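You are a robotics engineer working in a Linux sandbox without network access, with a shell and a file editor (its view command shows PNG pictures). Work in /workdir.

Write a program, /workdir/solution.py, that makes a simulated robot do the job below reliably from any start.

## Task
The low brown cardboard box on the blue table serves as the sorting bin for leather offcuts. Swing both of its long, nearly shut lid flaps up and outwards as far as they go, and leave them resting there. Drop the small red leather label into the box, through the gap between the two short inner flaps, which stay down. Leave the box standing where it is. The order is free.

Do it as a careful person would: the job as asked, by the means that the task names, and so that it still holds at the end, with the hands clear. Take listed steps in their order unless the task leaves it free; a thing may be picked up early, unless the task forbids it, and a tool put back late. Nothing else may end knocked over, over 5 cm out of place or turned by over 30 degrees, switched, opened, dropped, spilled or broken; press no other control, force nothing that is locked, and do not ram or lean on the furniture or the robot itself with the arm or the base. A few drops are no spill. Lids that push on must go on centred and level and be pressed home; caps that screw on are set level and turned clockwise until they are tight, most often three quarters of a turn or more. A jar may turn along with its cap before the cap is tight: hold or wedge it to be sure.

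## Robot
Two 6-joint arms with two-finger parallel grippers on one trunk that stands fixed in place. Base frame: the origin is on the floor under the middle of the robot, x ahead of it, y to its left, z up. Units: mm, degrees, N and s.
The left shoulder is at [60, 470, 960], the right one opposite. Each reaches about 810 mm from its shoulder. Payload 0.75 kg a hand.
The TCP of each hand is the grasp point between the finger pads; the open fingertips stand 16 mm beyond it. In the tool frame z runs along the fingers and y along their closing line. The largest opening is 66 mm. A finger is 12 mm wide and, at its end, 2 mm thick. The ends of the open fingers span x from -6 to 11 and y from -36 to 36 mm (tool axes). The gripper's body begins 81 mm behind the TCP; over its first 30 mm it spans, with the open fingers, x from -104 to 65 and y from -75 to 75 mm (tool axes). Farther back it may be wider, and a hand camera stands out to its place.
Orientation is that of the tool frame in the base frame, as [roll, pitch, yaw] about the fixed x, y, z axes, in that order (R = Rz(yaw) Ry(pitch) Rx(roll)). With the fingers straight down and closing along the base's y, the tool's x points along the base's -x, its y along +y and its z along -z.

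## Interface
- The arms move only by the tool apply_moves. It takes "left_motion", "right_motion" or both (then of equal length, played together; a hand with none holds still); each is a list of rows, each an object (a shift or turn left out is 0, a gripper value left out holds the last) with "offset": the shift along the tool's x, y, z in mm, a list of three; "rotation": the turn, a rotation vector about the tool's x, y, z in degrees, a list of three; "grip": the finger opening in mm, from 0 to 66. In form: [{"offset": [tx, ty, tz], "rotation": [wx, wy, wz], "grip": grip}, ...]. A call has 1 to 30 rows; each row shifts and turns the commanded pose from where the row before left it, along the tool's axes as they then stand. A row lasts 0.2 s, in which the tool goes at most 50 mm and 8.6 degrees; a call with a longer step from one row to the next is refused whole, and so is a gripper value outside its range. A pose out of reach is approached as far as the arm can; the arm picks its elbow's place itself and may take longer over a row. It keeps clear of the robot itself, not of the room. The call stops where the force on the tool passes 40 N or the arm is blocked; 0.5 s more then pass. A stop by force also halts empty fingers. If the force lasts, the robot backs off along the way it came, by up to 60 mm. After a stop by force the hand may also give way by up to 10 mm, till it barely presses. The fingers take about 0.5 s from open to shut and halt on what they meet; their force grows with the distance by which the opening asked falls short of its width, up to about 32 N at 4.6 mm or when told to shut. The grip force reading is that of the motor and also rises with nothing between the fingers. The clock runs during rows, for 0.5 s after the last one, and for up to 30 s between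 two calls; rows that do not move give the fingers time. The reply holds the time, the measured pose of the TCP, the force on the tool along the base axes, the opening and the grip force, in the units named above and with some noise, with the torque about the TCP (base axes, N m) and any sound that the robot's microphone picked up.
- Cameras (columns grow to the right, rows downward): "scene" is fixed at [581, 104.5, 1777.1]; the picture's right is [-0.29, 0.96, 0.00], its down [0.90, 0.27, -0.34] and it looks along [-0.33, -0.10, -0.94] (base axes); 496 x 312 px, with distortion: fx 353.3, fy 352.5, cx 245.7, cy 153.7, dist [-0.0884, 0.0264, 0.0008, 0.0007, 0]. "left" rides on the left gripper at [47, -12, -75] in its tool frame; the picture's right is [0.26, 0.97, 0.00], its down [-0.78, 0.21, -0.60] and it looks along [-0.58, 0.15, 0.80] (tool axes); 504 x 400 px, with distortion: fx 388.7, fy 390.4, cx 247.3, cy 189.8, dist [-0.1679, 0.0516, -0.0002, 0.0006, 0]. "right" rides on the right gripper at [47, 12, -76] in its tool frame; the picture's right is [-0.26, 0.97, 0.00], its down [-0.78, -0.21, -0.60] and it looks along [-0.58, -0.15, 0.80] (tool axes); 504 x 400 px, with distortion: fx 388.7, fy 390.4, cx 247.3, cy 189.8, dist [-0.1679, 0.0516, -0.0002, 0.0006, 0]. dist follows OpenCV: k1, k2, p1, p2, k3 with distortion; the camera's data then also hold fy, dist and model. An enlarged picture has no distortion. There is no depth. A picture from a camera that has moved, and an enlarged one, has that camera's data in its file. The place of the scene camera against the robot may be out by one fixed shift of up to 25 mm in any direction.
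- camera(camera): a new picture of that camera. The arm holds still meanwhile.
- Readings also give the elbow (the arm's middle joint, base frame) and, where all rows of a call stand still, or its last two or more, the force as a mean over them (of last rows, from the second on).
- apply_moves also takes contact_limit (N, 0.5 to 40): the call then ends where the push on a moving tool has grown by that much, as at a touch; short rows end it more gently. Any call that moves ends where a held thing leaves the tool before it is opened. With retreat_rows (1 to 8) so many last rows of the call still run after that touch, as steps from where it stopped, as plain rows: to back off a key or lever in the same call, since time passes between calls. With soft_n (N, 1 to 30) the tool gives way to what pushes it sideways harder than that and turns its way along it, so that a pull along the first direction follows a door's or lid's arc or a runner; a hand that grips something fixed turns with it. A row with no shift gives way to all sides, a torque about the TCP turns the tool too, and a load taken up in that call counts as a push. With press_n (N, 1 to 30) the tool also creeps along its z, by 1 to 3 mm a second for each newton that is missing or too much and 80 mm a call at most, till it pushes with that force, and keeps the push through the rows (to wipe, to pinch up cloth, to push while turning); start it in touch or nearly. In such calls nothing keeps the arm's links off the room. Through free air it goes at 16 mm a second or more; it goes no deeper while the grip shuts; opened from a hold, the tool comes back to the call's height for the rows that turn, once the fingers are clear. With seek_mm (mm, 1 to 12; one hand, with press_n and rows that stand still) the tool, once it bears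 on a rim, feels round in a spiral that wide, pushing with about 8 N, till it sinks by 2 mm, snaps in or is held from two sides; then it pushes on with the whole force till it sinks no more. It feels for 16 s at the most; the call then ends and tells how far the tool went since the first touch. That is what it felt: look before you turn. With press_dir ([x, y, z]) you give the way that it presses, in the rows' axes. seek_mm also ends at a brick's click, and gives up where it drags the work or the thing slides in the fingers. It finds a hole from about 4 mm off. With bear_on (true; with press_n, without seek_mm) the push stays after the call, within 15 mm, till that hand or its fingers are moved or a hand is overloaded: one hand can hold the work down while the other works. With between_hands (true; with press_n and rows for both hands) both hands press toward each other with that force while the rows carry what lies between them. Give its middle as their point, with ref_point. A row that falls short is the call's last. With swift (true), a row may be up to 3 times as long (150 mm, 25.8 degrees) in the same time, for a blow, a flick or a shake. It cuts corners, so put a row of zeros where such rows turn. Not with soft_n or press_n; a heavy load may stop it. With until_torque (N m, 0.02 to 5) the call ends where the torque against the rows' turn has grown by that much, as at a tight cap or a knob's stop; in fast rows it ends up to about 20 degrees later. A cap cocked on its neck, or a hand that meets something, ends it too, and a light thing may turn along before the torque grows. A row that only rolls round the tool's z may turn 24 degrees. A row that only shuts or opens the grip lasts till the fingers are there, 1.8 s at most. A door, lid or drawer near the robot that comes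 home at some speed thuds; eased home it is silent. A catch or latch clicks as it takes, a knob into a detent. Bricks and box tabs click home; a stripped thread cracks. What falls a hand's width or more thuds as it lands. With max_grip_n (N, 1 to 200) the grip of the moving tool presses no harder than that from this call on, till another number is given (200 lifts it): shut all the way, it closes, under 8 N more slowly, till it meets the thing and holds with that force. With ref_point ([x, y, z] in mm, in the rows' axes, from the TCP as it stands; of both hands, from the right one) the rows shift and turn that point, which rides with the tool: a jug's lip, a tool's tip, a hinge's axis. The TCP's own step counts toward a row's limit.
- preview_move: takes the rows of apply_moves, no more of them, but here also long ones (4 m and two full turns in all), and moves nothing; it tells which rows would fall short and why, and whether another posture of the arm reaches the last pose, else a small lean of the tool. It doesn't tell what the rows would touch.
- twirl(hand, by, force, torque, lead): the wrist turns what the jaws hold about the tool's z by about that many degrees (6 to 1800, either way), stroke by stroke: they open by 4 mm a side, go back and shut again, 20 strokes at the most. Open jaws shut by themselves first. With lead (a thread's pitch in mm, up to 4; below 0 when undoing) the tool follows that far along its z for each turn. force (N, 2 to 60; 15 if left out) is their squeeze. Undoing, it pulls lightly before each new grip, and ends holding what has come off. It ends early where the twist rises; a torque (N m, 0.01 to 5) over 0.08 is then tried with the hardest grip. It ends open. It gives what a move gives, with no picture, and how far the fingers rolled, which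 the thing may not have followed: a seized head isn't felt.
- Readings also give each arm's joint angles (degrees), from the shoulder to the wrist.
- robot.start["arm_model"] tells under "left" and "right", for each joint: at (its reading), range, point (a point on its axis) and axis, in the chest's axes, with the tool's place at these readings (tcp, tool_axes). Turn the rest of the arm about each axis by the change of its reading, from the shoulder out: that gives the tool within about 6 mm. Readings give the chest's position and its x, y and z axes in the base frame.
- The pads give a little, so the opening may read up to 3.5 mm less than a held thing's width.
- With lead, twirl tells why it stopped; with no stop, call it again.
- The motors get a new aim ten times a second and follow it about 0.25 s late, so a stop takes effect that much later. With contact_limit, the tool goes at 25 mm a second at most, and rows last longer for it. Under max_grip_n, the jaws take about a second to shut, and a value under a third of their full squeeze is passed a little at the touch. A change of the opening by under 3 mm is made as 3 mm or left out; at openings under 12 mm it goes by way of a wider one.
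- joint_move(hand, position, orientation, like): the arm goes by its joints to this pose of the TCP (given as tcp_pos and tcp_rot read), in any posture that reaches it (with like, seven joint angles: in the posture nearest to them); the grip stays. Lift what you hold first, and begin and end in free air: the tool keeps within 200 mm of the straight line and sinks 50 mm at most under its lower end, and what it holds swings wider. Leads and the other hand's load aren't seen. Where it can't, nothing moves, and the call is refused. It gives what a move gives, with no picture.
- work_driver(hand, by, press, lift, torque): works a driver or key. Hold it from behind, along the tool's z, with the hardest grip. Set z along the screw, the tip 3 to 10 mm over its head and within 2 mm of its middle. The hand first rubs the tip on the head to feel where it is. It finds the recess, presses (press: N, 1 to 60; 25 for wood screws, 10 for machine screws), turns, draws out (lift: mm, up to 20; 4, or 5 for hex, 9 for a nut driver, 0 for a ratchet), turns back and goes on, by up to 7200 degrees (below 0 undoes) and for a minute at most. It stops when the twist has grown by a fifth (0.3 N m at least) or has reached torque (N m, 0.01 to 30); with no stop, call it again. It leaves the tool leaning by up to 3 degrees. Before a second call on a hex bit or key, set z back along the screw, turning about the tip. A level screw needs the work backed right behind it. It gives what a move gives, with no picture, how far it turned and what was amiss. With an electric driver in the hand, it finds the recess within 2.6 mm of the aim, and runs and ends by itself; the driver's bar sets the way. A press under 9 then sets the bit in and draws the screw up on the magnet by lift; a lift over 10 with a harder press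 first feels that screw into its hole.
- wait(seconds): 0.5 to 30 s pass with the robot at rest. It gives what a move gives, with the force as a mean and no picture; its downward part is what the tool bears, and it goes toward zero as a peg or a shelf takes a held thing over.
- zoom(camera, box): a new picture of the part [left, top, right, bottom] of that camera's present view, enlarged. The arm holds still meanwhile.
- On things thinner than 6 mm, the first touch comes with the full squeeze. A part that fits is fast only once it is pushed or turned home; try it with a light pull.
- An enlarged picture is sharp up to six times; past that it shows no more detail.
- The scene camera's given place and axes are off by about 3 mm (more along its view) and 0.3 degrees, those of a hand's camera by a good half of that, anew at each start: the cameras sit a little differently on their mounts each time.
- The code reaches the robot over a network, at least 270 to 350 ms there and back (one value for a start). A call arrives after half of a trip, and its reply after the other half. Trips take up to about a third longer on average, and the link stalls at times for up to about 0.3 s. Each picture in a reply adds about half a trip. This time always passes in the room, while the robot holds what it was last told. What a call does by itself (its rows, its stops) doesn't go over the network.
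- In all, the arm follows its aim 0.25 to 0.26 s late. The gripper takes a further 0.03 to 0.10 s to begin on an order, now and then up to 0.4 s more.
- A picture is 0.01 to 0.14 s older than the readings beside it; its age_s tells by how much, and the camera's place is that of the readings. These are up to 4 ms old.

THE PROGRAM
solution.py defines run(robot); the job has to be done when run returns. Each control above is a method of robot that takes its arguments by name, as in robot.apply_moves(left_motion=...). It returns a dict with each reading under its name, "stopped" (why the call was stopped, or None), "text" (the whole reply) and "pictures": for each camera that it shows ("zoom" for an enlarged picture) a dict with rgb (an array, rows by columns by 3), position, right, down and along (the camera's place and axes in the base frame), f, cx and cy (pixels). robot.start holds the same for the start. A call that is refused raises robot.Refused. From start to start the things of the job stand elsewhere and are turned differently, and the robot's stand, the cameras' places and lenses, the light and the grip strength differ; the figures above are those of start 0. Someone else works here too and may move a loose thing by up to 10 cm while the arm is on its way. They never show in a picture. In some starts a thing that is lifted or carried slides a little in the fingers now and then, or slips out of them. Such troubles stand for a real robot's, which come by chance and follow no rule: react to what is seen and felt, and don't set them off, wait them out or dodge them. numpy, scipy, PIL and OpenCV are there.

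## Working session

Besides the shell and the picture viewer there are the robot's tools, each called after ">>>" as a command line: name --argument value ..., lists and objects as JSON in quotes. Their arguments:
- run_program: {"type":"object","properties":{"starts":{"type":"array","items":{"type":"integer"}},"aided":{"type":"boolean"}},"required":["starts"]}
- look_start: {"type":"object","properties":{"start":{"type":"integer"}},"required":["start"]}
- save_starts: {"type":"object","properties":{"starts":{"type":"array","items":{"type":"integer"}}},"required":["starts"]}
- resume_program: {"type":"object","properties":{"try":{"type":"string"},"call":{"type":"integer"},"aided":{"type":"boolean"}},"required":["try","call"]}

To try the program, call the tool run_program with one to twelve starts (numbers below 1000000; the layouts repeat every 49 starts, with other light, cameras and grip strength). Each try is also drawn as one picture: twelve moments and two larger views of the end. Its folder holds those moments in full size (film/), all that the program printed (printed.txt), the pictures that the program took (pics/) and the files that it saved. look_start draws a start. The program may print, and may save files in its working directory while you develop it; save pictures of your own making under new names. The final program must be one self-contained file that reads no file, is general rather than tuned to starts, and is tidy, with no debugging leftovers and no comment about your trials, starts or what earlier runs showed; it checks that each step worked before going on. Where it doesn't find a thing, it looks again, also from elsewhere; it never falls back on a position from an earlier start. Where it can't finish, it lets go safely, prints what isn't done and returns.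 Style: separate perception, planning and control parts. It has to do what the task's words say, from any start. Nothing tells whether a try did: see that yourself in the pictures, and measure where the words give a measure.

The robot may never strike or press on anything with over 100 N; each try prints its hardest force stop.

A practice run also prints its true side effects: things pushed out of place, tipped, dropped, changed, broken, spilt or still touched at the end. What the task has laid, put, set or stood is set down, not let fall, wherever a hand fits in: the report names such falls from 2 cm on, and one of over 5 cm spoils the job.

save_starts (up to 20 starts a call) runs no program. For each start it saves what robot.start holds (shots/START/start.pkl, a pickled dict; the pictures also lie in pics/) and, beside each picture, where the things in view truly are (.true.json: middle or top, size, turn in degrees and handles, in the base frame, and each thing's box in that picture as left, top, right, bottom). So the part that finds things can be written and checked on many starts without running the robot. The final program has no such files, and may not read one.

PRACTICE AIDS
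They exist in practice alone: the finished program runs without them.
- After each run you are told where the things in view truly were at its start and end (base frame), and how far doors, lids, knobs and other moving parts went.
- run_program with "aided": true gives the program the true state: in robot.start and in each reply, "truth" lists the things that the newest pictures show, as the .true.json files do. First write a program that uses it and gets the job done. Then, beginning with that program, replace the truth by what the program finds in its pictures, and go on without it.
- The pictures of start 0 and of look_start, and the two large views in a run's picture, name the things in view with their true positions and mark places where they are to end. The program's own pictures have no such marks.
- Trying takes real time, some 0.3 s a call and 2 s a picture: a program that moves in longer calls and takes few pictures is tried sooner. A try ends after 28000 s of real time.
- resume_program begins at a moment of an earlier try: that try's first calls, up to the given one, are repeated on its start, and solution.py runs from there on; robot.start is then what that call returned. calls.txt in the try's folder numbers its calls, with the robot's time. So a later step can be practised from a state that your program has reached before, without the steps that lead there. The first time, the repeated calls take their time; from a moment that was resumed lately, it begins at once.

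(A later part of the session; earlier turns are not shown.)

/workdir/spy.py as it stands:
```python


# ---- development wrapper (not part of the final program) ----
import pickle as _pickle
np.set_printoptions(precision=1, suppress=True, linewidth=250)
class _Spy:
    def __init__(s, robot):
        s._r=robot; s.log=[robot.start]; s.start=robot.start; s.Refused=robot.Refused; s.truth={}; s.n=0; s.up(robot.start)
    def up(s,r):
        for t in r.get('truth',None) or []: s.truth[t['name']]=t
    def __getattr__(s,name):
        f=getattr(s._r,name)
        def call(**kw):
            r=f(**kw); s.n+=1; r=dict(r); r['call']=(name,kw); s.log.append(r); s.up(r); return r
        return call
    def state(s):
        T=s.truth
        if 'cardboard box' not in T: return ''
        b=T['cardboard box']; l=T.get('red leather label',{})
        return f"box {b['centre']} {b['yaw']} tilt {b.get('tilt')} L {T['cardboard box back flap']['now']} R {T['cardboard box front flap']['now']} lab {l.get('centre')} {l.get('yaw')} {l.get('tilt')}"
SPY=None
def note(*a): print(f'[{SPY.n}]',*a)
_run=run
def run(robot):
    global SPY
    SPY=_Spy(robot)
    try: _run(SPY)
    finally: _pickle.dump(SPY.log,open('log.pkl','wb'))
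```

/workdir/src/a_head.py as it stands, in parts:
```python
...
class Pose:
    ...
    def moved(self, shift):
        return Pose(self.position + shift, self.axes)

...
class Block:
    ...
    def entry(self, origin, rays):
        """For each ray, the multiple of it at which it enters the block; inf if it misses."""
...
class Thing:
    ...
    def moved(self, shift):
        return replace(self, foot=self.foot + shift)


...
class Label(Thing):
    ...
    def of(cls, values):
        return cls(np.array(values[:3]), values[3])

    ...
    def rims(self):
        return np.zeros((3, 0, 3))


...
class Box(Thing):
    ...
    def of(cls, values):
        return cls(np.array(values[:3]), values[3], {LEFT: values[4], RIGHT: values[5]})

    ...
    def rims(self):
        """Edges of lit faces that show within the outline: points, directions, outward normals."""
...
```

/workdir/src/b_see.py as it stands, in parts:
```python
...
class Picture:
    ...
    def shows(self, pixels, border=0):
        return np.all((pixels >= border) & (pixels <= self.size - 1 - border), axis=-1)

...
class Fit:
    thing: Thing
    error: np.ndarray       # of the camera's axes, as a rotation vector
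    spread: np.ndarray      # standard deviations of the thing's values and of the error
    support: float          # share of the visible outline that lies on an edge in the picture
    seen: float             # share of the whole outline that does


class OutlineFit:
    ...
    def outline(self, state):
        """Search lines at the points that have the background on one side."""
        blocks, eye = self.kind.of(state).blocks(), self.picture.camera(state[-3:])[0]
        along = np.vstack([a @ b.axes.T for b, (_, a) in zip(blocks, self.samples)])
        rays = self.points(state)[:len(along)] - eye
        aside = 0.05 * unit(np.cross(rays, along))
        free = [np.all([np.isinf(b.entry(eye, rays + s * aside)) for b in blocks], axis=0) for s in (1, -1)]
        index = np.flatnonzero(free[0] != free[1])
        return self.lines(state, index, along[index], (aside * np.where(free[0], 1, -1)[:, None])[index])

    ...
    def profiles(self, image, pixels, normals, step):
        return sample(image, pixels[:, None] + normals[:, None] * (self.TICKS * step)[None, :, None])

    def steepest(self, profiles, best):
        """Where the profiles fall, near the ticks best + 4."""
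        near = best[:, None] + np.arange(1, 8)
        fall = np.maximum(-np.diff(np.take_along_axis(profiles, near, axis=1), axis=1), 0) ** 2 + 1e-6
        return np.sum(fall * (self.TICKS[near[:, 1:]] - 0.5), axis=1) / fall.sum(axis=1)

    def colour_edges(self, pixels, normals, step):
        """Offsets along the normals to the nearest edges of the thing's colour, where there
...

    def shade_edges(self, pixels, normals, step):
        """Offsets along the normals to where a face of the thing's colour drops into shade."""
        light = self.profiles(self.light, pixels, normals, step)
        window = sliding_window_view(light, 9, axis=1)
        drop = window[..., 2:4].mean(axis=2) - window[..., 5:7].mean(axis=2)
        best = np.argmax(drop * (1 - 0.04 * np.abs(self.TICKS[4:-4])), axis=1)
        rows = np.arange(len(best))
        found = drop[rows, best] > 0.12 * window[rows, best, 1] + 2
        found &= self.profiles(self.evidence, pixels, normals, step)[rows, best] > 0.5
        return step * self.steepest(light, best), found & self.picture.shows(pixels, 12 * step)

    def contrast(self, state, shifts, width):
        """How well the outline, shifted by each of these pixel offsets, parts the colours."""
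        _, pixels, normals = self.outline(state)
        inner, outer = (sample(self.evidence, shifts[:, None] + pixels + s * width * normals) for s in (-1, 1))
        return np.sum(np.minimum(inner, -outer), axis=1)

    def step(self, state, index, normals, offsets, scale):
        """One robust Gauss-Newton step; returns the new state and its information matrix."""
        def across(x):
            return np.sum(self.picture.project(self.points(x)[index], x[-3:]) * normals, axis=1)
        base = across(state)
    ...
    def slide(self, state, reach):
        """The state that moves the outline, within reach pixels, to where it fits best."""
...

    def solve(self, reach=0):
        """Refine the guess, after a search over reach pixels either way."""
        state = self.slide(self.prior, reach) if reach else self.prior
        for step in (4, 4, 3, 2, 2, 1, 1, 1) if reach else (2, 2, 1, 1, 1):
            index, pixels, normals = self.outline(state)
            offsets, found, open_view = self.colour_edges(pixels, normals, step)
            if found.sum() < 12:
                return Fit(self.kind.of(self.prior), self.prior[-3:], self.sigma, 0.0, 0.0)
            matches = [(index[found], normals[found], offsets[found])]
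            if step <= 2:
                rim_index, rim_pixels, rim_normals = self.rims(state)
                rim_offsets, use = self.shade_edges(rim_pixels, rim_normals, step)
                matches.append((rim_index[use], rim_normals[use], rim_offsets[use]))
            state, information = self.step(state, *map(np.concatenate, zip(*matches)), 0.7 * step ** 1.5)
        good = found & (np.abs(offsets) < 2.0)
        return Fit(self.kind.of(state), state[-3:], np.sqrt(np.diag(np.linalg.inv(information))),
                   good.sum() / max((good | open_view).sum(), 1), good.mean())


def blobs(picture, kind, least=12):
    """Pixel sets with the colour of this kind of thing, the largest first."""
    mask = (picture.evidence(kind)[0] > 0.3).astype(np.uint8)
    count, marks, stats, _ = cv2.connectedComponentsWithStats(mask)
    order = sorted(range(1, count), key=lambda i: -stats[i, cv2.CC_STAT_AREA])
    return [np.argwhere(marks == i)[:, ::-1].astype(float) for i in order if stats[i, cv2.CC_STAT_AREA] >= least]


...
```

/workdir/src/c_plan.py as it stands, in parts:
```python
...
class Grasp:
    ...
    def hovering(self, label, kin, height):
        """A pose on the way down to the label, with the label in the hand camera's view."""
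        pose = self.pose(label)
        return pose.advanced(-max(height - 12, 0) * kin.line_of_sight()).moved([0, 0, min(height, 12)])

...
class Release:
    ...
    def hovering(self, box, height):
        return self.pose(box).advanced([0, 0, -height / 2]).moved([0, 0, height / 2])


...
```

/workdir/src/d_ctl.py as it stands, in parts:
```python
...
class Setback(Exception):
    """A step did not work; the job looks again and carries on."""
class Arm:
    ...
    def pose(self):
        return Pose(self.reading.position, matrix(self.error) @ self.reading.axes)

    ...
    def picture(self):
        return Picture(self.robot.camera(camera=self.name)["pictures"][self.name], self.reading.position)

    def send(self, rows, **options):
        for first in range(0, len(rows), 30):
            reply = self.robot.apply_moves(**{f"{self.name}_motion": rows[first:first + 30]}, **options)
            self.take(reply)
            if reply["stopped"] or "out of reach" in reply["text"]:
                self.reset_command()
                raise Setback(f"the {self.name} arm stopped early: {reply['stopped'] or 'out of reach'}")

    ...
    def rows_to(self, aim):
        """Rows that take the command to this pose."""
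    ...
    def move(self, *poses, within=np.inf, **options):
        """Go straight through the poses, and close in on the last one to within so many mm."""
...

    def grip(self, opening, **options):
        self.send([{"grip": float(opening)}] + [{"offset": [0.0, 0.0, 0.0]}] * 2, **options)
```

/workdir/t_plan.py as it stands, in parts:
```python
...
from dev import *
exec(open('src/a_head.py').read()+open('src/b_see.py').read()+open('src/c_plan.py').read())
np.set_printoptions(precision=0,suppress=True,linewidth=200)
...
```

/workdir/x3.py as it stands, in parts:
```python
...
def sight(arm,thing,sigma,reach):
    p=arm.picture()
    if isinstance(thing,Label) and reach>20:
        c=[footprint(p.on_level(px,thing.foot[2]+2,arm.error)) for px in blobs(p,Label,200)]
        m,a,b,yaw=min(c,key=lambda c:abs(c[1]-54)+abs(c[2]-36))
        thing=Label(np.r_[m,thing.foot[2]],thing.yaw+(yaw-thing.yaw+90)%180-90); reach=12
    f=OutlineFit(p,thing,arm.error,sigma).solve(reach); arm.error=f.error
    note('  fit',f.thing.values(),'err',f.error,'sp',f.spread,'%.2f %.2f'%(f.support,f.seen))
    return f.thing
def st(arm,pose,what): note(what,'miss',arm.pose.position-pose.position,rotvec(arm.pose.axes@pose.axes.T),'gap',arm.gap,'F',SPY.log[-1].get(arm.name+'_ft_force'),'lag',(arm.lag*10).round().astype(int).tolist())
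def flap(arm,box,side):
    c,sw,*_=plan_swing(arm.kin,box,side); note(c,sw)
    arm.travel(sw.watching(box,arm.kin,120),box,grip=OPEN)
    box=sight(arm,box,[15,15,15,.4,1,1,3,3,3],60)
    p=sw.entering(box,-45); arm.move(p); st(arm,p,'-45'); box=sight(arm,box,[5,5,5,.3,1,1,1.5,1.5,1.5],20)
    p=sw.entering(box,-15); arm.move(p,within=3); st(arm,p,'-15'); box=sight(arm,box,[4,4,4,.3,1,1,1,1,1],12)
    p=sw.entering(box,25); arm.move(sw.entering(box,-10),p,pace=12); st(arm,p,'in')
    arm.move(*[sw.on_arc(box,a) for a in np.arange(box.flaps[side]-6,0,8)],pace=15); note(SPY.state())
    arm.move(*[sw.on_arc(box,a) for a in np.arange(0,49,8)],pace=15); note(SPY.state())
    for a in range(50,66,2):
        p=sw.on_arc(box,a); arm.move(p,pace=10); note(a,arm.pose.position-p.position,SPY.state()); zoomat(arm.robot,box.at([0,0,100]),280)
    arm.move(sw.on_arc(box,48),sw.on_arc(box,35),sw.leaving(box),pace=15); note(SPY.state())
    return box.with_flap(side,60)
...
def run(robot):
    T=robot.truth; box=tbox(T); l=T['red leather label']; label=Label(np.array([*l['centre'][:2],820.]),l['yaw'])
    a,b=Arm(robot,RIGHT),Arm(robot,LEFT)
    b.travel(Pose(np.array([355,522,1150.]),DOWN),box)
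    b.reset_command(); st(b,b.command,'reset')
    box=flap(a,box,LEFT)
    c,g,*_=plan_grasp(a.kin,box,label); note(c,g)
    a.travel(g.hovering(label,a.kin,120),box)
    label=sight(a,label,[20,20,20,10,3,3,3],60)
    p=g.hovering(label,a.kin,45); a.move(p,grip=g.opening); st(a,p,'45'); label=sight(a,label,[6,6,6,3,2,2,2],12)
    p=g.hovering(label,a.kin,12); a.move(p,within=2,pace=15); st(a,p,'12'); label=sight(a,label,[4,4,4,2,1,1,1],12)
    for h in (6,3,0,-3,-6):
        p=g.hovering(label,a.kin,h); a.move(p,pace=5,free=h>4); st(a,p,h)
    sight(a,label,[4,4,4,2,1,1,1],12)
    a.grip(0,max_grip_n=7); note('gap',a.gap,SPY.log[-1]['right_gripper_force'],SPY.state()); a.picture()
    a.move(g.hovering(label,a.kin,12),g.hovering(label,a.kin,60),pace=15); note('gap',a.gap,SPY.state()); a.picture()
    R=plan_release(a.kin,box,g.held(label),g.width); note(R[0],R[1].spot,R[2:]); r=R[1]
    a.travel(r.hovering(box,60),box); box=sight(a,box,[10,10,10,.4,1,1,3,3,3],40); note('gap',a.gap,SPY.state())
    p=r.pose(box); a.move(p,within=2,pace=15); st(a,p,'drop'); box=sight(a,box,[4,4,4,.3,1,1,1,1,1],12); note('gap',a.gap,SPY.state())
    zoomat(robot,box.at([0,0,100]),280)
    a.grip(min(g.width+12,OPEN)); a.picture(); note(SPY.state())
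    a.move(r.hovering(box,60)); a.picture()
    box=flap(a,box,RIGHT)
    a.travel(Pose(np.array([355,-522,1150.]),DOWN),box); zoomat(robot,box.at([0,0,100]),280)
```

View /workdir/tmp/a.png

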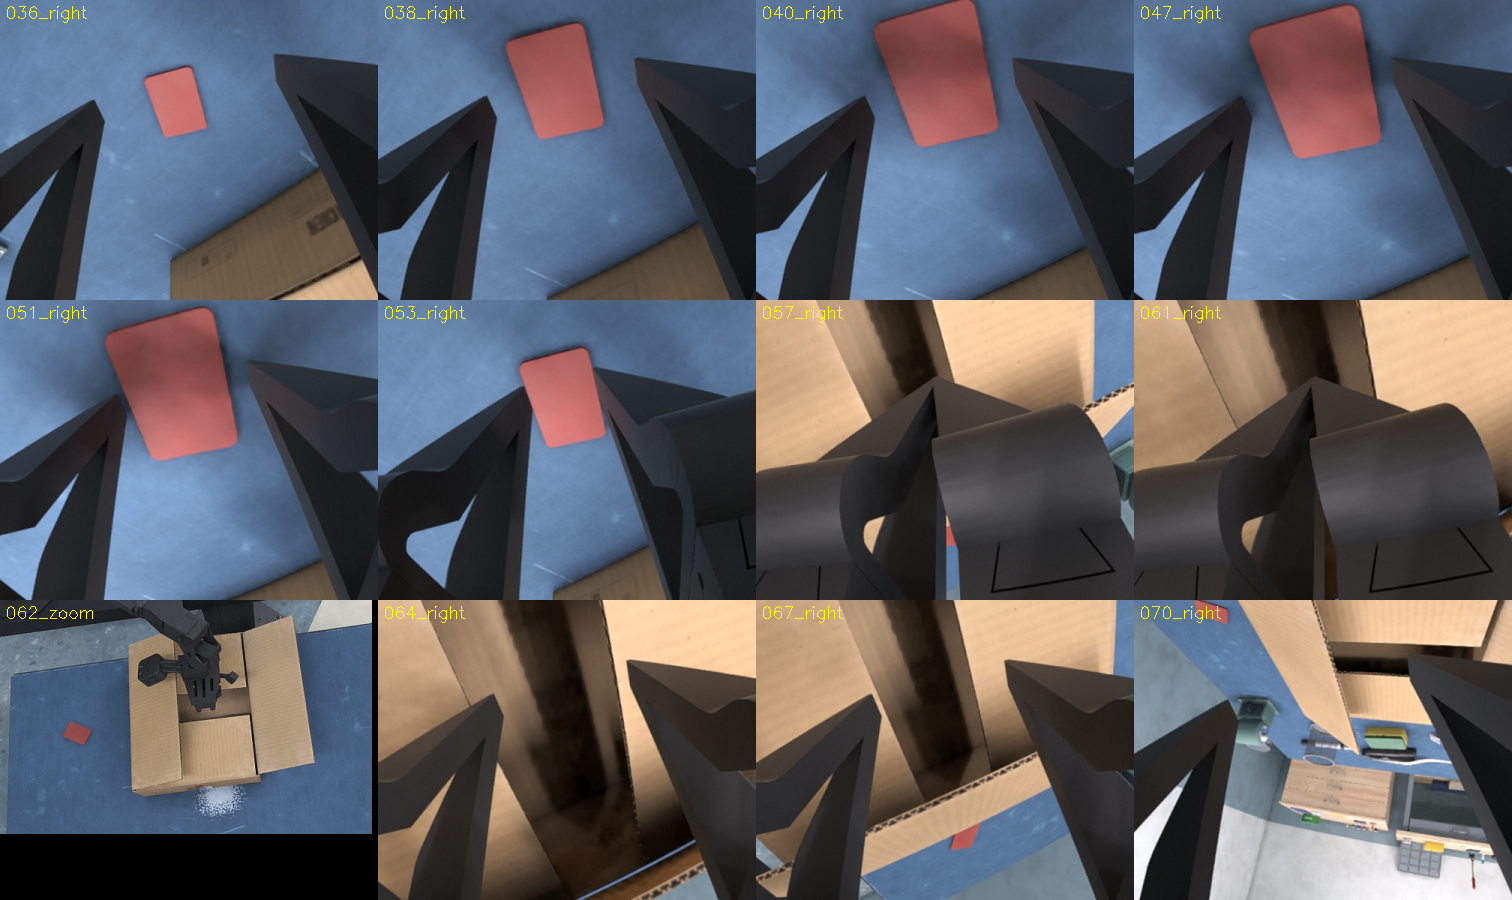

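```bash
cd /workdir; python - <<'EOF'
s=open('src/b_see.py').read()
s=s.replace('''        free = [np.all([np.isinf(b.entry(eye, rays + s * aside)) for b in blocks], axis=0) for s in (1, -1)]
''','''        free = [np.all([np.isinf(b.entry(eye, rays + s * d * aside)) for b in blocks for d in (1, 120)], axis=0)
                for s in (1, -1)]
''')
old=s[s.index('    def shade_edges('):s.index('    def contrast(')]
new='''    def shade_edges(self, pixels, normals, step):
        """The same for edges where a face of the thing's colour drops into shade."""
        light = self.profiles(self.light, pixels, normals, step)
        evidence = self.profiles(self.evidence, pixels, normals, step)
        window = sliding_window_view(light, 9, axis=1)
        drop = window[..., 2:4].mean(axis=2) - window[..., 5:7].mean(axis=2)
        best = np.argmax(drop * (1 - 0.04 * np.abs(self.TICKS[4:-4])), axis=1)
        rows, shown = np.arange(len(best)), self.picture.shows(pixels, 8 * step)
        found = (drop[rows, best] > 0.12 * window[rows, best, 1] + 2) & (evidence[rows, best] > 0.5)
        return step * self.steepest(light, best), found & shown, (evidence[:, 8] > 0.5) & shown

    def match(self, state, step, with_rims=True):
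        """For all search lines: their points' indices, their normals, and what is found on them."""
        index, pixels, normals = self.outline(state)
        matches = [(index, normals, *self.colour_edges(pixels, normals, step))]
        if with_rims:
            index, pixels, normals = self.rims(state)
            matches.append((index, normals, *self.shade_edges(pixels, normals, step)))
        return map(np.concatenate, zip(*matches))

'''
s=s.replace(old,new)
old=s[s.index('    def solve('):s.index('def blobs(')]
new='''    def solve(self, reach=0):
        """Refine the guess, after a search over reach pixels either way."""
        state = self.prior
        in_view = self.picture.shows(self.outline(state)[1]).sum() > 40
        if reach and in_view:
            state = self.slide(state, reach)
        for step in (4, 4, 3, 2, 2, 1, 1, 1) if in_view else (6, 5, 4, 3, 2, 2, 1, 1):
            index, normals, offsets, found, open_view = self.match(state, step, step <= 2 or not in_view)
            if found.sum() < 8:
                return Fit(self.kind.of(self.prior), self.prior[-3:], self.sigma, 0, 0.0)
            state, information = self.step(state, index[found], normals[found], offsets[found], 0.7 * step ** 1.5)
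        good = found & (np.abs(offsets) < 2.0)
        return Fit(self.kind.of(state), state[-3:], np.sqrt(np.diag(np.linalg.inv(information))),
                   good.sum(), good.sum() / max((good | open_view).sum(), 1))


'''
s=s.replace(old,new)
s=s.replace('''    support: float          # share of the visible outline that lies on an edge in the picture
    seen: float             # share of the whole outline that does
''','''    count: int              # of the points on the thing's edges that lie on an edge in the picture
    support: float          # their share of those that are in plain view
''')
open('src/b_see.py','w').write(s)
s=open('src/d_ctl.py').read()
old=s[s.index('    def grip('):]
new='''    def touch_down(self, deepest):
        """Sink in short steps till the fingertips stand on something, then take the weight off them."""
        for _ in range(int(deepest / 3)):
            before = self.reading.position[2]
            self.send(self.rows_to(self.command.moved([0, 0, -3.0])))
            if before - self.reading.position[2] < 0.7:
                self.send(self.rows_to(self.reading))
                return
        raise Setback("the fingertips met nothing to stand on")

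    def grip(self, opening, **options):
        """Open or shut the fingers, and wait till they are at rest."""
        for _ in range(4):
            before = self.gap
            self.send([{"grip": float(opening)}] + [{"offset": [0.0, 0.0, 0.0]}] * 2, **options)
            if abs(self.gap - before) < 0.6 or abs(self.gap - opening) < 1.5:
                return


'''
s=s.replace(old,new)
open('src/d_ctl.py','w').write(s)
s=open('x3.py').read()
s=s.replace("'%.2f %.2f'%(f.support,f.seen)","'%.2f %d'%(f.support,f.count)")
old=s[s.index('    for h in (6,3'):s.index('    sight(a,label,[4,4,4,2,1,1,1],12)\n    a.grip')]
s=s.replace(old,"    p=g.hovering(label,a.kin,8); a.move(p,pace=5); st(a,p,8); a.touch_down(21); st(a,g.pose(label),'touch'); note([(r['right_tcp_pos'][2],r['right_ft_force'][2]) for r in SPY.log[-6:] if 'time' in r])\n")
s=s.replace("max_grip_n=7","max_grip_n=10").replace("range(50,66,2)","range(48,62,2)").replace("np.arange(0,49,8)","np.arange(0,47,9)")
s=s.replace("r.hovering(box,60),box)","r.hovering(box,90),box)")
open('x3.py','w').write(s)
EOF
cat src/a_head.py src/b_see.py src/c_plan.py src/d_ctl.py x3.py spy.py > solution.py; python -c "import solution"
```

```text
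(no output)
```

>>> run_program --starts '[15,37,35]' --aided true

```text
start 15: the program ran to its end; ended at 123 s after 85 calls; force stops 0; side effects: none; picture: runs/010_start15/film.png
truly, at the start (base frame, mm): cardboard box front flap middle [470.0, -213.0, 947.0], turned to -60.3 degrees (shut -90.0, open 60.0); cardboard box back flap middle [470.0, -74.0, 947.0], turned to -60.3 degrees (shut -90.0, open 60.0); red leather label middle [455.0, -424.0, 821.0], turned 108.0 degrees; cardboard box middle [470.0, -143.0, 866.0], turned 0.0 degrees; cardboard box left flap middle [379.0, -143.0, 912.0], turned to -90.0 degrees (shut -90.0, open 60.0); cardboard box right flap middle [561.0, -143.0, 912.0], turned to -90.0 degrees (shut -90.0, open 60.0)
truly, at the end (base frame, mm): cardboard box front flap middle [468.0, -314.0, 947.0], turned to 60.0 degrees (shut -90.0, open 60.0); cardboard box back flap middle [471.0, 35.0, 947.0], turned to 60.0 degrees (shut -90.0, open 60.0); red leather label middle [469.0, -68.0, 827.0], turned -90.0 degrees; cardboard box middle [469.0, -139.0, 866.0], turned 0.0 degrees; red pattern weight middle [627.0, 645.0, 847.0], turned -90.0 degrees; pattern sheet middle [366.0, 814.0, 820.0], its own corners [[343.0, 1043.0, 820.0], [216.0, 642.0, 816.0], [382.0, 588.0, 820.0], [523.0, 984.0, 820.0]], 100% lying open
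truly, parts that move: cardboard box front flap turns from -90 (shut) to 60 (open) degrees: -60.3 at the start, -60.6 to 60 on the way, 60 at the end; cardboard box back flap turns from -90 (shut) to 60 (open) degrees: -60.3 at the start, -60.3 to 60 on the way, 60 at the end; cardboard box left flap turns from -90 (shut) to 60 (open) degrees: -90 at the start, -90 to -90 on the way, -90 at the end; cardboard box right flap turns from -90 (shut) to 60 (open) degrees: -90 at the start, -90 to -90 on the way, -90 at the end; sharpener crank turns from 0 (shut) to 360 (open) degrees: 0 at the start, 0 to 0 on the way, 0 at the end; shavings box slides from 0 (shut) to 40 (open) mm: 0 at the start, 0 to 0 on the way, 0 at the end; silver binder clip arm turns from 0 (shut) to 30 (open) degrees: -0 at the start, -0 to -0 on the way, -0 at the end; black binder clip arm turns from 0 (shut) to 30 (open) degrees: -0 at the start, -0 to -0 on the way, -0 at the end
-1.0 tilt 0 L 60.0 R -60.6 lab [473.0, -88.0, 1014.0] -91.0 20
[52] drop miss [-1.1 -0.6  1.5] [-0.1 -0.  -0. ] gap 35.6 F [-15.4, -13.3, -4.0] lag [[0, 0, -9, -5, 3, 2], [2, 18, 0, 4, 5, 5]]
[53]   fit [ 471.6 -137.6  824.5   -0.1   60.   -60. ] err [-1.2 -1.9  1.5] sp [0.6 4.  0.6 0.3 1.  1.  0.5 1.  0.3] 1.00 21
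[53] gap 35.6 box [470.0, -137.0, 866.0] -1.0 tilt 0 L 60.0 R -60.6 lab [470.0, -70.0, 928.0] -91.0 20
[56] box [470.0, -137.0, 866.0] -1.0 tilt 0 L 60.0 R -60.6 lab [470.0, -66.0, 827.0] -90.0 0
[58] 14.910091843264528 Swing(side=-1, place=np.float64(-90.0), first_lean=np.float64(20.0), first_pitch=np.float64(30.0), last_lean=np.float64(25.0), last_pitch=np.float64(0.0))
[60]   fit [ 471.4 -137.6  818.2   -0.1   60.   -60.1] err [-0.3 -2.5  1.8] sp [2.3 3.  4.  0.4 1.  0.5 0.3 0.4 0.5] 0.99 131
[61] -45 miss [-5.1  1.7  0.6] [0.1 0.2 0.7] gap 66.0 F [0.5, 3.0, 5.5] lag [[0, -5, -5, -5, 2, -5], [6, 20, 4, 2, 5, 2]]
[62]   fit [ 469.3 -138.7  817.6   -0.1   60.   -60.1] err [-0.9 -2.2  2.3] sp [1.2 1.5 2.  0.3 1.  0.4 0.3 0.3 0.4] 0.95 105
[64] -15 miss [-0.2 -0.2 -1. ] [ 0.1 -0.2  0.2] gap 66.0 F [9.7, 14.3, 3.0] lag [[0, -5, -5, -5, 1, 0], [4, 19, 4, 1, 2, 5]]
[65]   fit [ 469.  -139.   818.    -0.1   60.   -60.1] err [-0.9 -2.2  2.5] sp [1.5 1.3 1.7 0.3 1.  0.5 0.3 0.3 0.3] 0.87 91
[66] in miss [ 0.3 -0.4  1.8] [ 0.1  0.  -0.2] gap 66.0 F [8.6, 15.8, 1.3] lag [[0, -5, -7, -5, 1, -1], [3, 18, 4, 3, 5, 5]]
[67] box [470.0, -139.0, 866.0] -1.0 tilt 0 L 60.0 R -2.1 lab [470.0, -68.0, 827.0] -90.0 0
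[68] box [470.0, -139.0, 866.0] -1.0 tilt 0 L 60.0 R 46.7 lab [470.0, -68.0, 827.0] -90.0 0
[69] 48 [-0.8  0.4 -0.6] box [470.0, -139.0, 866.0] -1.0 tilt 0 L 60.0 R 49.7 lab [470.0, -68.0, 827.0] -90.0 0
[71] 50 [ 0.1 -0.7  0. ] box [470.0, -139.0, 866.0] -1.0 tilt 0 L 60.0 R 51.8 lab [470.0, -68.0, 827.0] -90.0 0
[73] 52 [ 0.8 -0.3  1. ] box [470.0, -139.0, 866.0] -1.0 tilt 0 L 60.0 R 53.3 lab [470.0, -68.0, 827.0] -90.0 0
[75] 54 [-0.7  0.7  0. ] box [470.0, -139.0, 866.0] -1.0 tilt 0 L 60.0 R 55.3 lab [470.0, -68.0, 827.0] -90.0 0
[77] 56 [-0.1 -0.2 -0.3] box [470.0, -139.0, 866.0] -1.0 tilt 0 L 60.0 R 57.8 lab [470.0, -68.0, 827.0] -90.0 0
[79] 58 [ 0.3 -0.2 -0.1] box [470.0, -139.0, 866.0] -1.0 tilt 0 L 60.0 R 59.6 lab [470.0, -68.0, 827.0] -90.0 0
[81] 60 [-0.  -0.8  0.2] box [470.0, -140.0, 868.0] -1.0 tilt 1 L 60.0 R 60.0 lab [470.0, -68.0, 831.0] -90.0 1
[83] box [469.0, -139.0, 866.0] 0.0 tilt 0 L 60.0 R 60.0 lab [469.0, -68.0, 827.0] -90.0 0

start 37: the program ran to its end; ended at 110 s after 83 calls; force stops 0; side effects: none; picture: runs/010_start37/film.png
truly, at the start (base frame, mm): cardboard box front flap middle [470.0, -224.0, 947.0], turned to -60.3 degrees (shut -90.0, open 60.0); cardboard box back flap middle [470.0, -85.0, 947.0], turned to -60.3 degrees (shut -90.0, open 60.0); red leather label middle [433.0, -322.0, 821.0], turned 19.0 degrees; cardboard box middle [470.0, -154.0, 866.0], turned 0.0 degrees; cardboard box left flap middle [379.0, -154.0, 912.0], turned to -90.0 degrees (shut -90.0, open 60.0); cardboard box right flap middle [561.0, -154.0, 912.0], turned to -90.0 degrees (shut -90.0, open 60.0); eraser middle [640.0, 336.0, 826.0], turned -55.0 degrees; red pattern weight middle [627.0, 645.0, 847.0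], turned -90.0 degrees
truly, at the end (base frame, mm): cardboard box front flap middle [468.0, -328.0, 947.0], turned to 60.0 degrees (shut -90.0, open 60.0); cardboard box back flap middle [469.0, 21.0, 947.0], turned to 60.0 degrees (shut -90.0, open 60.0); red leather label middle [490.0, -105.0, 827.0], turned 91.0 degrees; cardboard box middle [469.0, -153.0, 866.0], turned 0.0 degrees; red pattern weight middle [627.0, 645.0, 847.0], turned -90.0 degrees; pattern sheet middle [366.0, 814.0, 820.0], its own corners [[343.0, 1043.0, 820.0], [216.0, 642.0, 816.0], [382.0, 588.0, 820.0], [523.0, 984.0, 820.0]], 100% lying open; cardboard box left flap middle [378.0, -153.0, 913.0], turned to -90.0 degrees (shut -90.0, open 60.0)
truly, parts that move: cardboard box front flap turns from -90 (shut) to 60 (open) degrees: -60.3 at the start, -60.6 to 60 on the way, 60 at the end; cardboard box back flap turns from -90 (shut) to 60 (open) degrees: -60.3 at the start, -60.3 to 60 on the way, 60 at the end; cardboard box left flap turns from -90 (shut) to 60 (open) degrees: -90 at the start, -90 to -90 on the way, -90 at the end; cardboard box right flap turns from -90 (shut) to 60 (open) degrees: -90 at the start, -90 to -90 on the way, -90 at the end; shavings box slides from 0 (shut) to 40 (open) mm: 0 at the start, 0 to 0 on the way, 0 at the end
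0, -151.0, 866.0] -1.0 tilt 0 L 60.0 R -60.6 lab [456.0, -84.0, 1021.0] 80.0 58
[49] drop miss [ 0.9 -0.2 -1.1] [ 0.4 -0.2 -0.2] gap 53.1 F [2.0, 2.4, 5.4] lag [[-1, -4, -4, 0, 0, 1], [1, 18, -1, 1, 2, 1]]
[50]   fit [ 469.4 -149.7  814.7   -0.1   60.   -59.9] err [-2.  -1.   3.8] sp [0.7 4.  0.7 0.3 1.  1.  0.9 1.  0.5] 0.86 18
[50] gap 53.1 box [469.0, -151.0, 866.0] -1.0 tilt 0 L 60.0 R -60.6 lab [473.0, -85.0, 929.0] 81.0 57
[53] box [469.0, -151.0, 866.0] -1.0 tilt 0 L 60.0 R -60.6 lab [491.0, -103.0, 827.0] 90.0 0
[55] 12.049483113171908 Swing(side=-1, place=np.float64(-65.0), first_lean=np.float64(20.0), first_pitch=np.float64(20.0), last_lean=np.float64(25.0), last_pitch=np.float64(0.0))
[58]   fit [ 468.4 -153.7  814.4   -0.1   60.   -60.1] err [-1.8 -2.1  2.7] sp [1.3 3.  3.7 0.4 1.  0.5 0.3 0.4 0.5] 0.98 128
[59] -45 miss [-3.5 -1.3 -0.1] [-0.1  0.4  0.2] gap 66.0 F [1.9, 2.6, 7.1] lag [[0, -9, -1, -1, 1, -4], [2, 20, 4, 1, 2, 2]]
[60]   fit [ 467.3 -154.5  814.5   -0.1   60.   -60.1] err [-2.4 -1.9  3.4] sp [0.7 1.3 1.9 0.3 1.  0.4 0.3 0.3 0.4] 0.97 99
[62] -15 miss [ 1.1 -1.6 -1.1] [-0.2  0.1  0.1] gap 66.0 F [0.0, 2.7, 6.3] lag [[0, -9, -1, -1, 1, -2], [1, 15, 4, 2, 4, -1]]
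[63]   fit [ 466.9 -154.6  814.8   -0.2   60.   -60.2] err [-2.5 -1.8  3.7] sp [0.8 1.  1.5 0.3 1.  0.4 0.3 0.3 0.3] 0.97 94
[64] in miss [0.5 2.5 0.6] [0.2 0.2 0.2] gap 66.0 F [11.2, 15.9, 1.6] lag [[0, -9, -7, -1, 1, -5], [1, 19, 4, 5, 6, -1]]
[65] box [469.0, -153.0, 866.0] 0.0 tilt 0 L 60.0 R -0.6 lab [490.0, -105.0, 827.0] 91.0 0
[66] box [469.0, -153.0, 866.0] 0.0 tilt 0 L 60.0 R 49.4 lab [490.0, -105.0, 827.0] 91.0 0
[67] 48 [ 0.  -0.8 -0.7] box [469.0, -153.0, 866.0] 0.0 tilt 0 L 60.0 R 51.8 lab [490.0, -105.0, 827.0] 91.0 0
[69] 50 [ 0.6 -0.4  0.3] box [469.0, -153.0, 866.0] 0.0 tilt 0 L 60.0 R 53.0 lab [490.0, -105.0, 827.0] 91.0 0
[71] 52 [-0.2  0.2 -0.6] box [469.0, -153.0, 866.0] 0.0 tilt 0 L 60.0 R 55.1 lab [490.0, -105.0, 827.0] 91.0 0
[73] 54 [-0.5 -0.1 -0.6] box [469.0, -153.0, 866.0] 0.0 tilt 0 L 60.0 R 57.2 lab [490.0, -105.0, 827.0] 91.0 0
[75] 56 [-0.  -0.4  0.9] box [469.0, -153.0, 866.0] 0.0 tilt 0 L 60.0 R 58.6 lab [490.0, -105.0, 827.0] 91.0 0
[77] 58 [ 0.1 -0.3  0.8] box [469.0, -153.0, 867.0] 0.0 tilt 0 L 60.0 R 60.0 lab [490.0, -105.0, 828.0] 91.0 0
[79] 60 [0.2 0.  1.8] box [469.0, -154.0, 869.0] 0.0 tilt 1 L 60.0 R 60.0 lab [490.0, -105.0, 831.0] 91.0 1
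[81] box [469.0, -153.0, 866.0] 0.0 tilt 0 L 60.0 R 60.0 lab [490.0, -105.0, 827.0] 91.0 0

start 35: the program ran to its end; ended at 123 s after 83 calls; force stops 0; side effects: none; picture: runs/010_start35/film.png
truly, at the start (base frame, mm): cardboard box front flap middle [520.0, -84.0, 947.0], turned to -60.3 degrees (shut -90.0, open 60.0); cardboard box back flap middle [520.0, 55.0, 947.0], turned to -60.3 degrees (shut -90.0, open 60.0); red leather label middle [493.0, -184.0, 821.0], turned 139.0 degrees; cardboard box middle [520.0, -14.0, 866.0], turned 0.0 degrees; cardboard box left flap middle [429.0, -14.0, 912.0], turned to -90.0 degrees (shut -90.0, open 60.0); cardboard box right flap middle [611.0, -14.0, 912.0], turned to -90.0 degrees (shut -90.0, open 60.0)
truly, at the end (base frame, mm): cardboard box front flap middle [540.0, -88.0, 917.0], turned to -90.0 degrees (shut -90.0, open 60.0); cardboard box back flap middle [530.0, 148.0, 947.0], turned to 60.0 degrees (shut -90.0, open 60.0); red leather label middle [567.0, 52.0, 827.0], turned -161.0 degrees; cardboard box middle [537.0, -26.0, 866.0], turned 2.0 degrees
truly, parts that move: cardboard box front flap turns from -90 (shut) to 60 (open) degrees: -60.3 at the start, -90 to -60.3 on the way, -90 at the end; cardboard box back flap turns from -90 (shut) to 60 (open) degrees: -60.3 at the start, -60.3 to 60 on the way, 60 at the end; cardboard box left flap turns from -90 (shut) to 60 (open) degrees: -90 at the start, -90 to -90 on the way, -90 at the end; cardboard box right flap turns from -90 (shut) to 60 (open) degrees: -90 at the start, -90 to -90 on the way, -90 at the end; shavings box slides from 0 (shut) to 40 (open) mm: 0 at the start, 0 to 0 on the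 way, 0 at the end; sharpener crank turns from 0 (shut) to 360 (open) degrees: 0 at the start, 0 to 0 on the way, 0 at the end; silver binder clip arm turns from 0 (shut) to 30 (open) degrees: -0 at the start, -0 to -0 on the way, -0 at the end; black binder clip arm turns from 0 (shut) to 30 (open) degrees: -0 at the start, -0 to -0 on the way, -0 at the end
ox [519.0, -11.0, 866.0] -1.0 tilt 0 L 60.0 R -63.1 lab [489.0, 53.0, 1014.0] -140.0 65
[48] drop miss [-0.8 -1.3  1.1] [-0.1  0.3 -0.1] gap 53.6 F [-13.5, -23.0, -1.4] lag [[-1, -7, 1, -1, -4, 4], [3, 9, 10, 1, -3, 5]]
[49]   fit [516.4  -6.4 820.9  -0.   59.9 -62.7] err [-2.4 -0.1  2.4] sp [0.7 2.4 1.  0.3 1.  0.3 0.2 0.2 0.5] 0.92 76
[49] gap 53.6 box [519.0, -11.0, 866.0] -1.0 tilt 0 L 60.0 R -63.1 lab [519.0, 73.0, 948.0] -142.0 64
[52] box [519.0, -11.0, 866.0] -1.0 tilt 0 L 60.0 R -63.1 lab [552.0, 64.0, 827.0] -164.0 0
[54] inf Swing(side=-1, place=np.float64(-40.0), first_lean=np.float64(10.0), first_pitch=np.float64(0.0), last_lean=np.float64(-30.0), last_pitch=np.float64(0.0))
[56]   fit [517.5 -10.2 819.1  -0.   59.9 -63. ] err [-0.1  1.3  3.8] sp [0.6 1.3 0.6 0.4 1.  0.6 0.3 0.1 0.4] 0.98 120
[57] -45 miss [-60.5 -67.5 -74.8] [-7.5  5.7  0.5] gap 65.9 F [-8.5, -9.5, -0.5] lag [[0, 4, -14, 0, -4, -2], [3, 14, 8, 2, 14, 1]]
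[58]   fit [517.5 -10.4 819.2  -0.   59.9 -63. ] err [-0.1  1.3  3.8] sp [5.  3.1 4.1 0.3 1.  1.  1.4 1.2 0.9] 1.00 30
[62] -15 miss [-49.  -54.8 -55.7] [-5.6  4.5  0.2] gap 65.1 F [9.8, 11.1, 12.3] lag [[-1, 4, -14, 1, 4, -3], [2, 14, 8, 2, 7, 1]]
[63]   fit [517.5 -11.7 820.2  -0.   59.9 -62.9] err [-0.   1.2  3.7] sp [4.  2.6 3.2 0.3 1.  1.  1.  0.8 0.7] 1.00 29
[64] in miss [-42.4 -37.1 -21.1] [-4.1  4.   1.1] gap 64.4 F [-16.6, -13.9, 18.0] lag [[-1, -14, -13, 2, 4, -5], [7, 14, 8, 4, 12, -3]]
[65] box [537.0, -26.0, 866.0] 2.0 tilt 0 L 60.0 R -90.0 lab [567.0, 52.0, 827.0] -161.0 0
[66] box [537.0, -26.0, 866.0] 2.0 tilt 0 L 60.0 R -90.0 lab [567.0, 52.0, 827.0] -161.0 0
[67] 48 [-1.   0.  -0.3] box [537.0, -26.0, 866.0] 2.0 tilt 0 L 60.0 R -90.0 lab [567.0, 52.0, 827.0] -161.0 0
[69] 50 [-0.2 -0.4  0. ] box [537.0, -26.0, 866.0] 2.0 tilt 0 L 60.0 R -90.0 lab [567.0, 52.0, 827.0] -161.0 0
[71] 52 [0.6 1.3 1.8] box [537.0, -26.0, 866.0] 2.0 tilt 0 L 60.0 R -90.0 lab [567.0, 52.0, 827.0] -161.0 0
[73] 54 [ 0.4  0.1 -0.4] box [537.0, -26.0, 866.0] 2.0 tilt 0 L 60.0 R -90.0 lab [567.0, 52.0, 827.0] -161.0 0
[75] 56 [ 0.4  0.1 -0.1] box [537.0, -26.0, 866.0] 2.0 tilt 0 L 60.0 R -90.0 lab [567.0, 52.0, 827.0] -161.0 0
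[77] 58 [-0.8 -0.3 -1.6] box [537.0, -26.0, 866.0] 2.0 tilt 0 L 60.0 R -90.0 lab [567.0, 52.0, 827.0] -161.0 0
[79] 60 [-0.1 -0.1  0.5] box [537.0, -26.0, 866.0] 2.0 tilt 0 L 60.0 R -90.0 lab [567.0, 52.0, 827.0] -161.0 0
[81] box [537.0, -26.0, 866.0] 2.0 tilt 0 L 60.0 R -90.0 lab [567.0, 52.0, 827.0] -161.0 0
```

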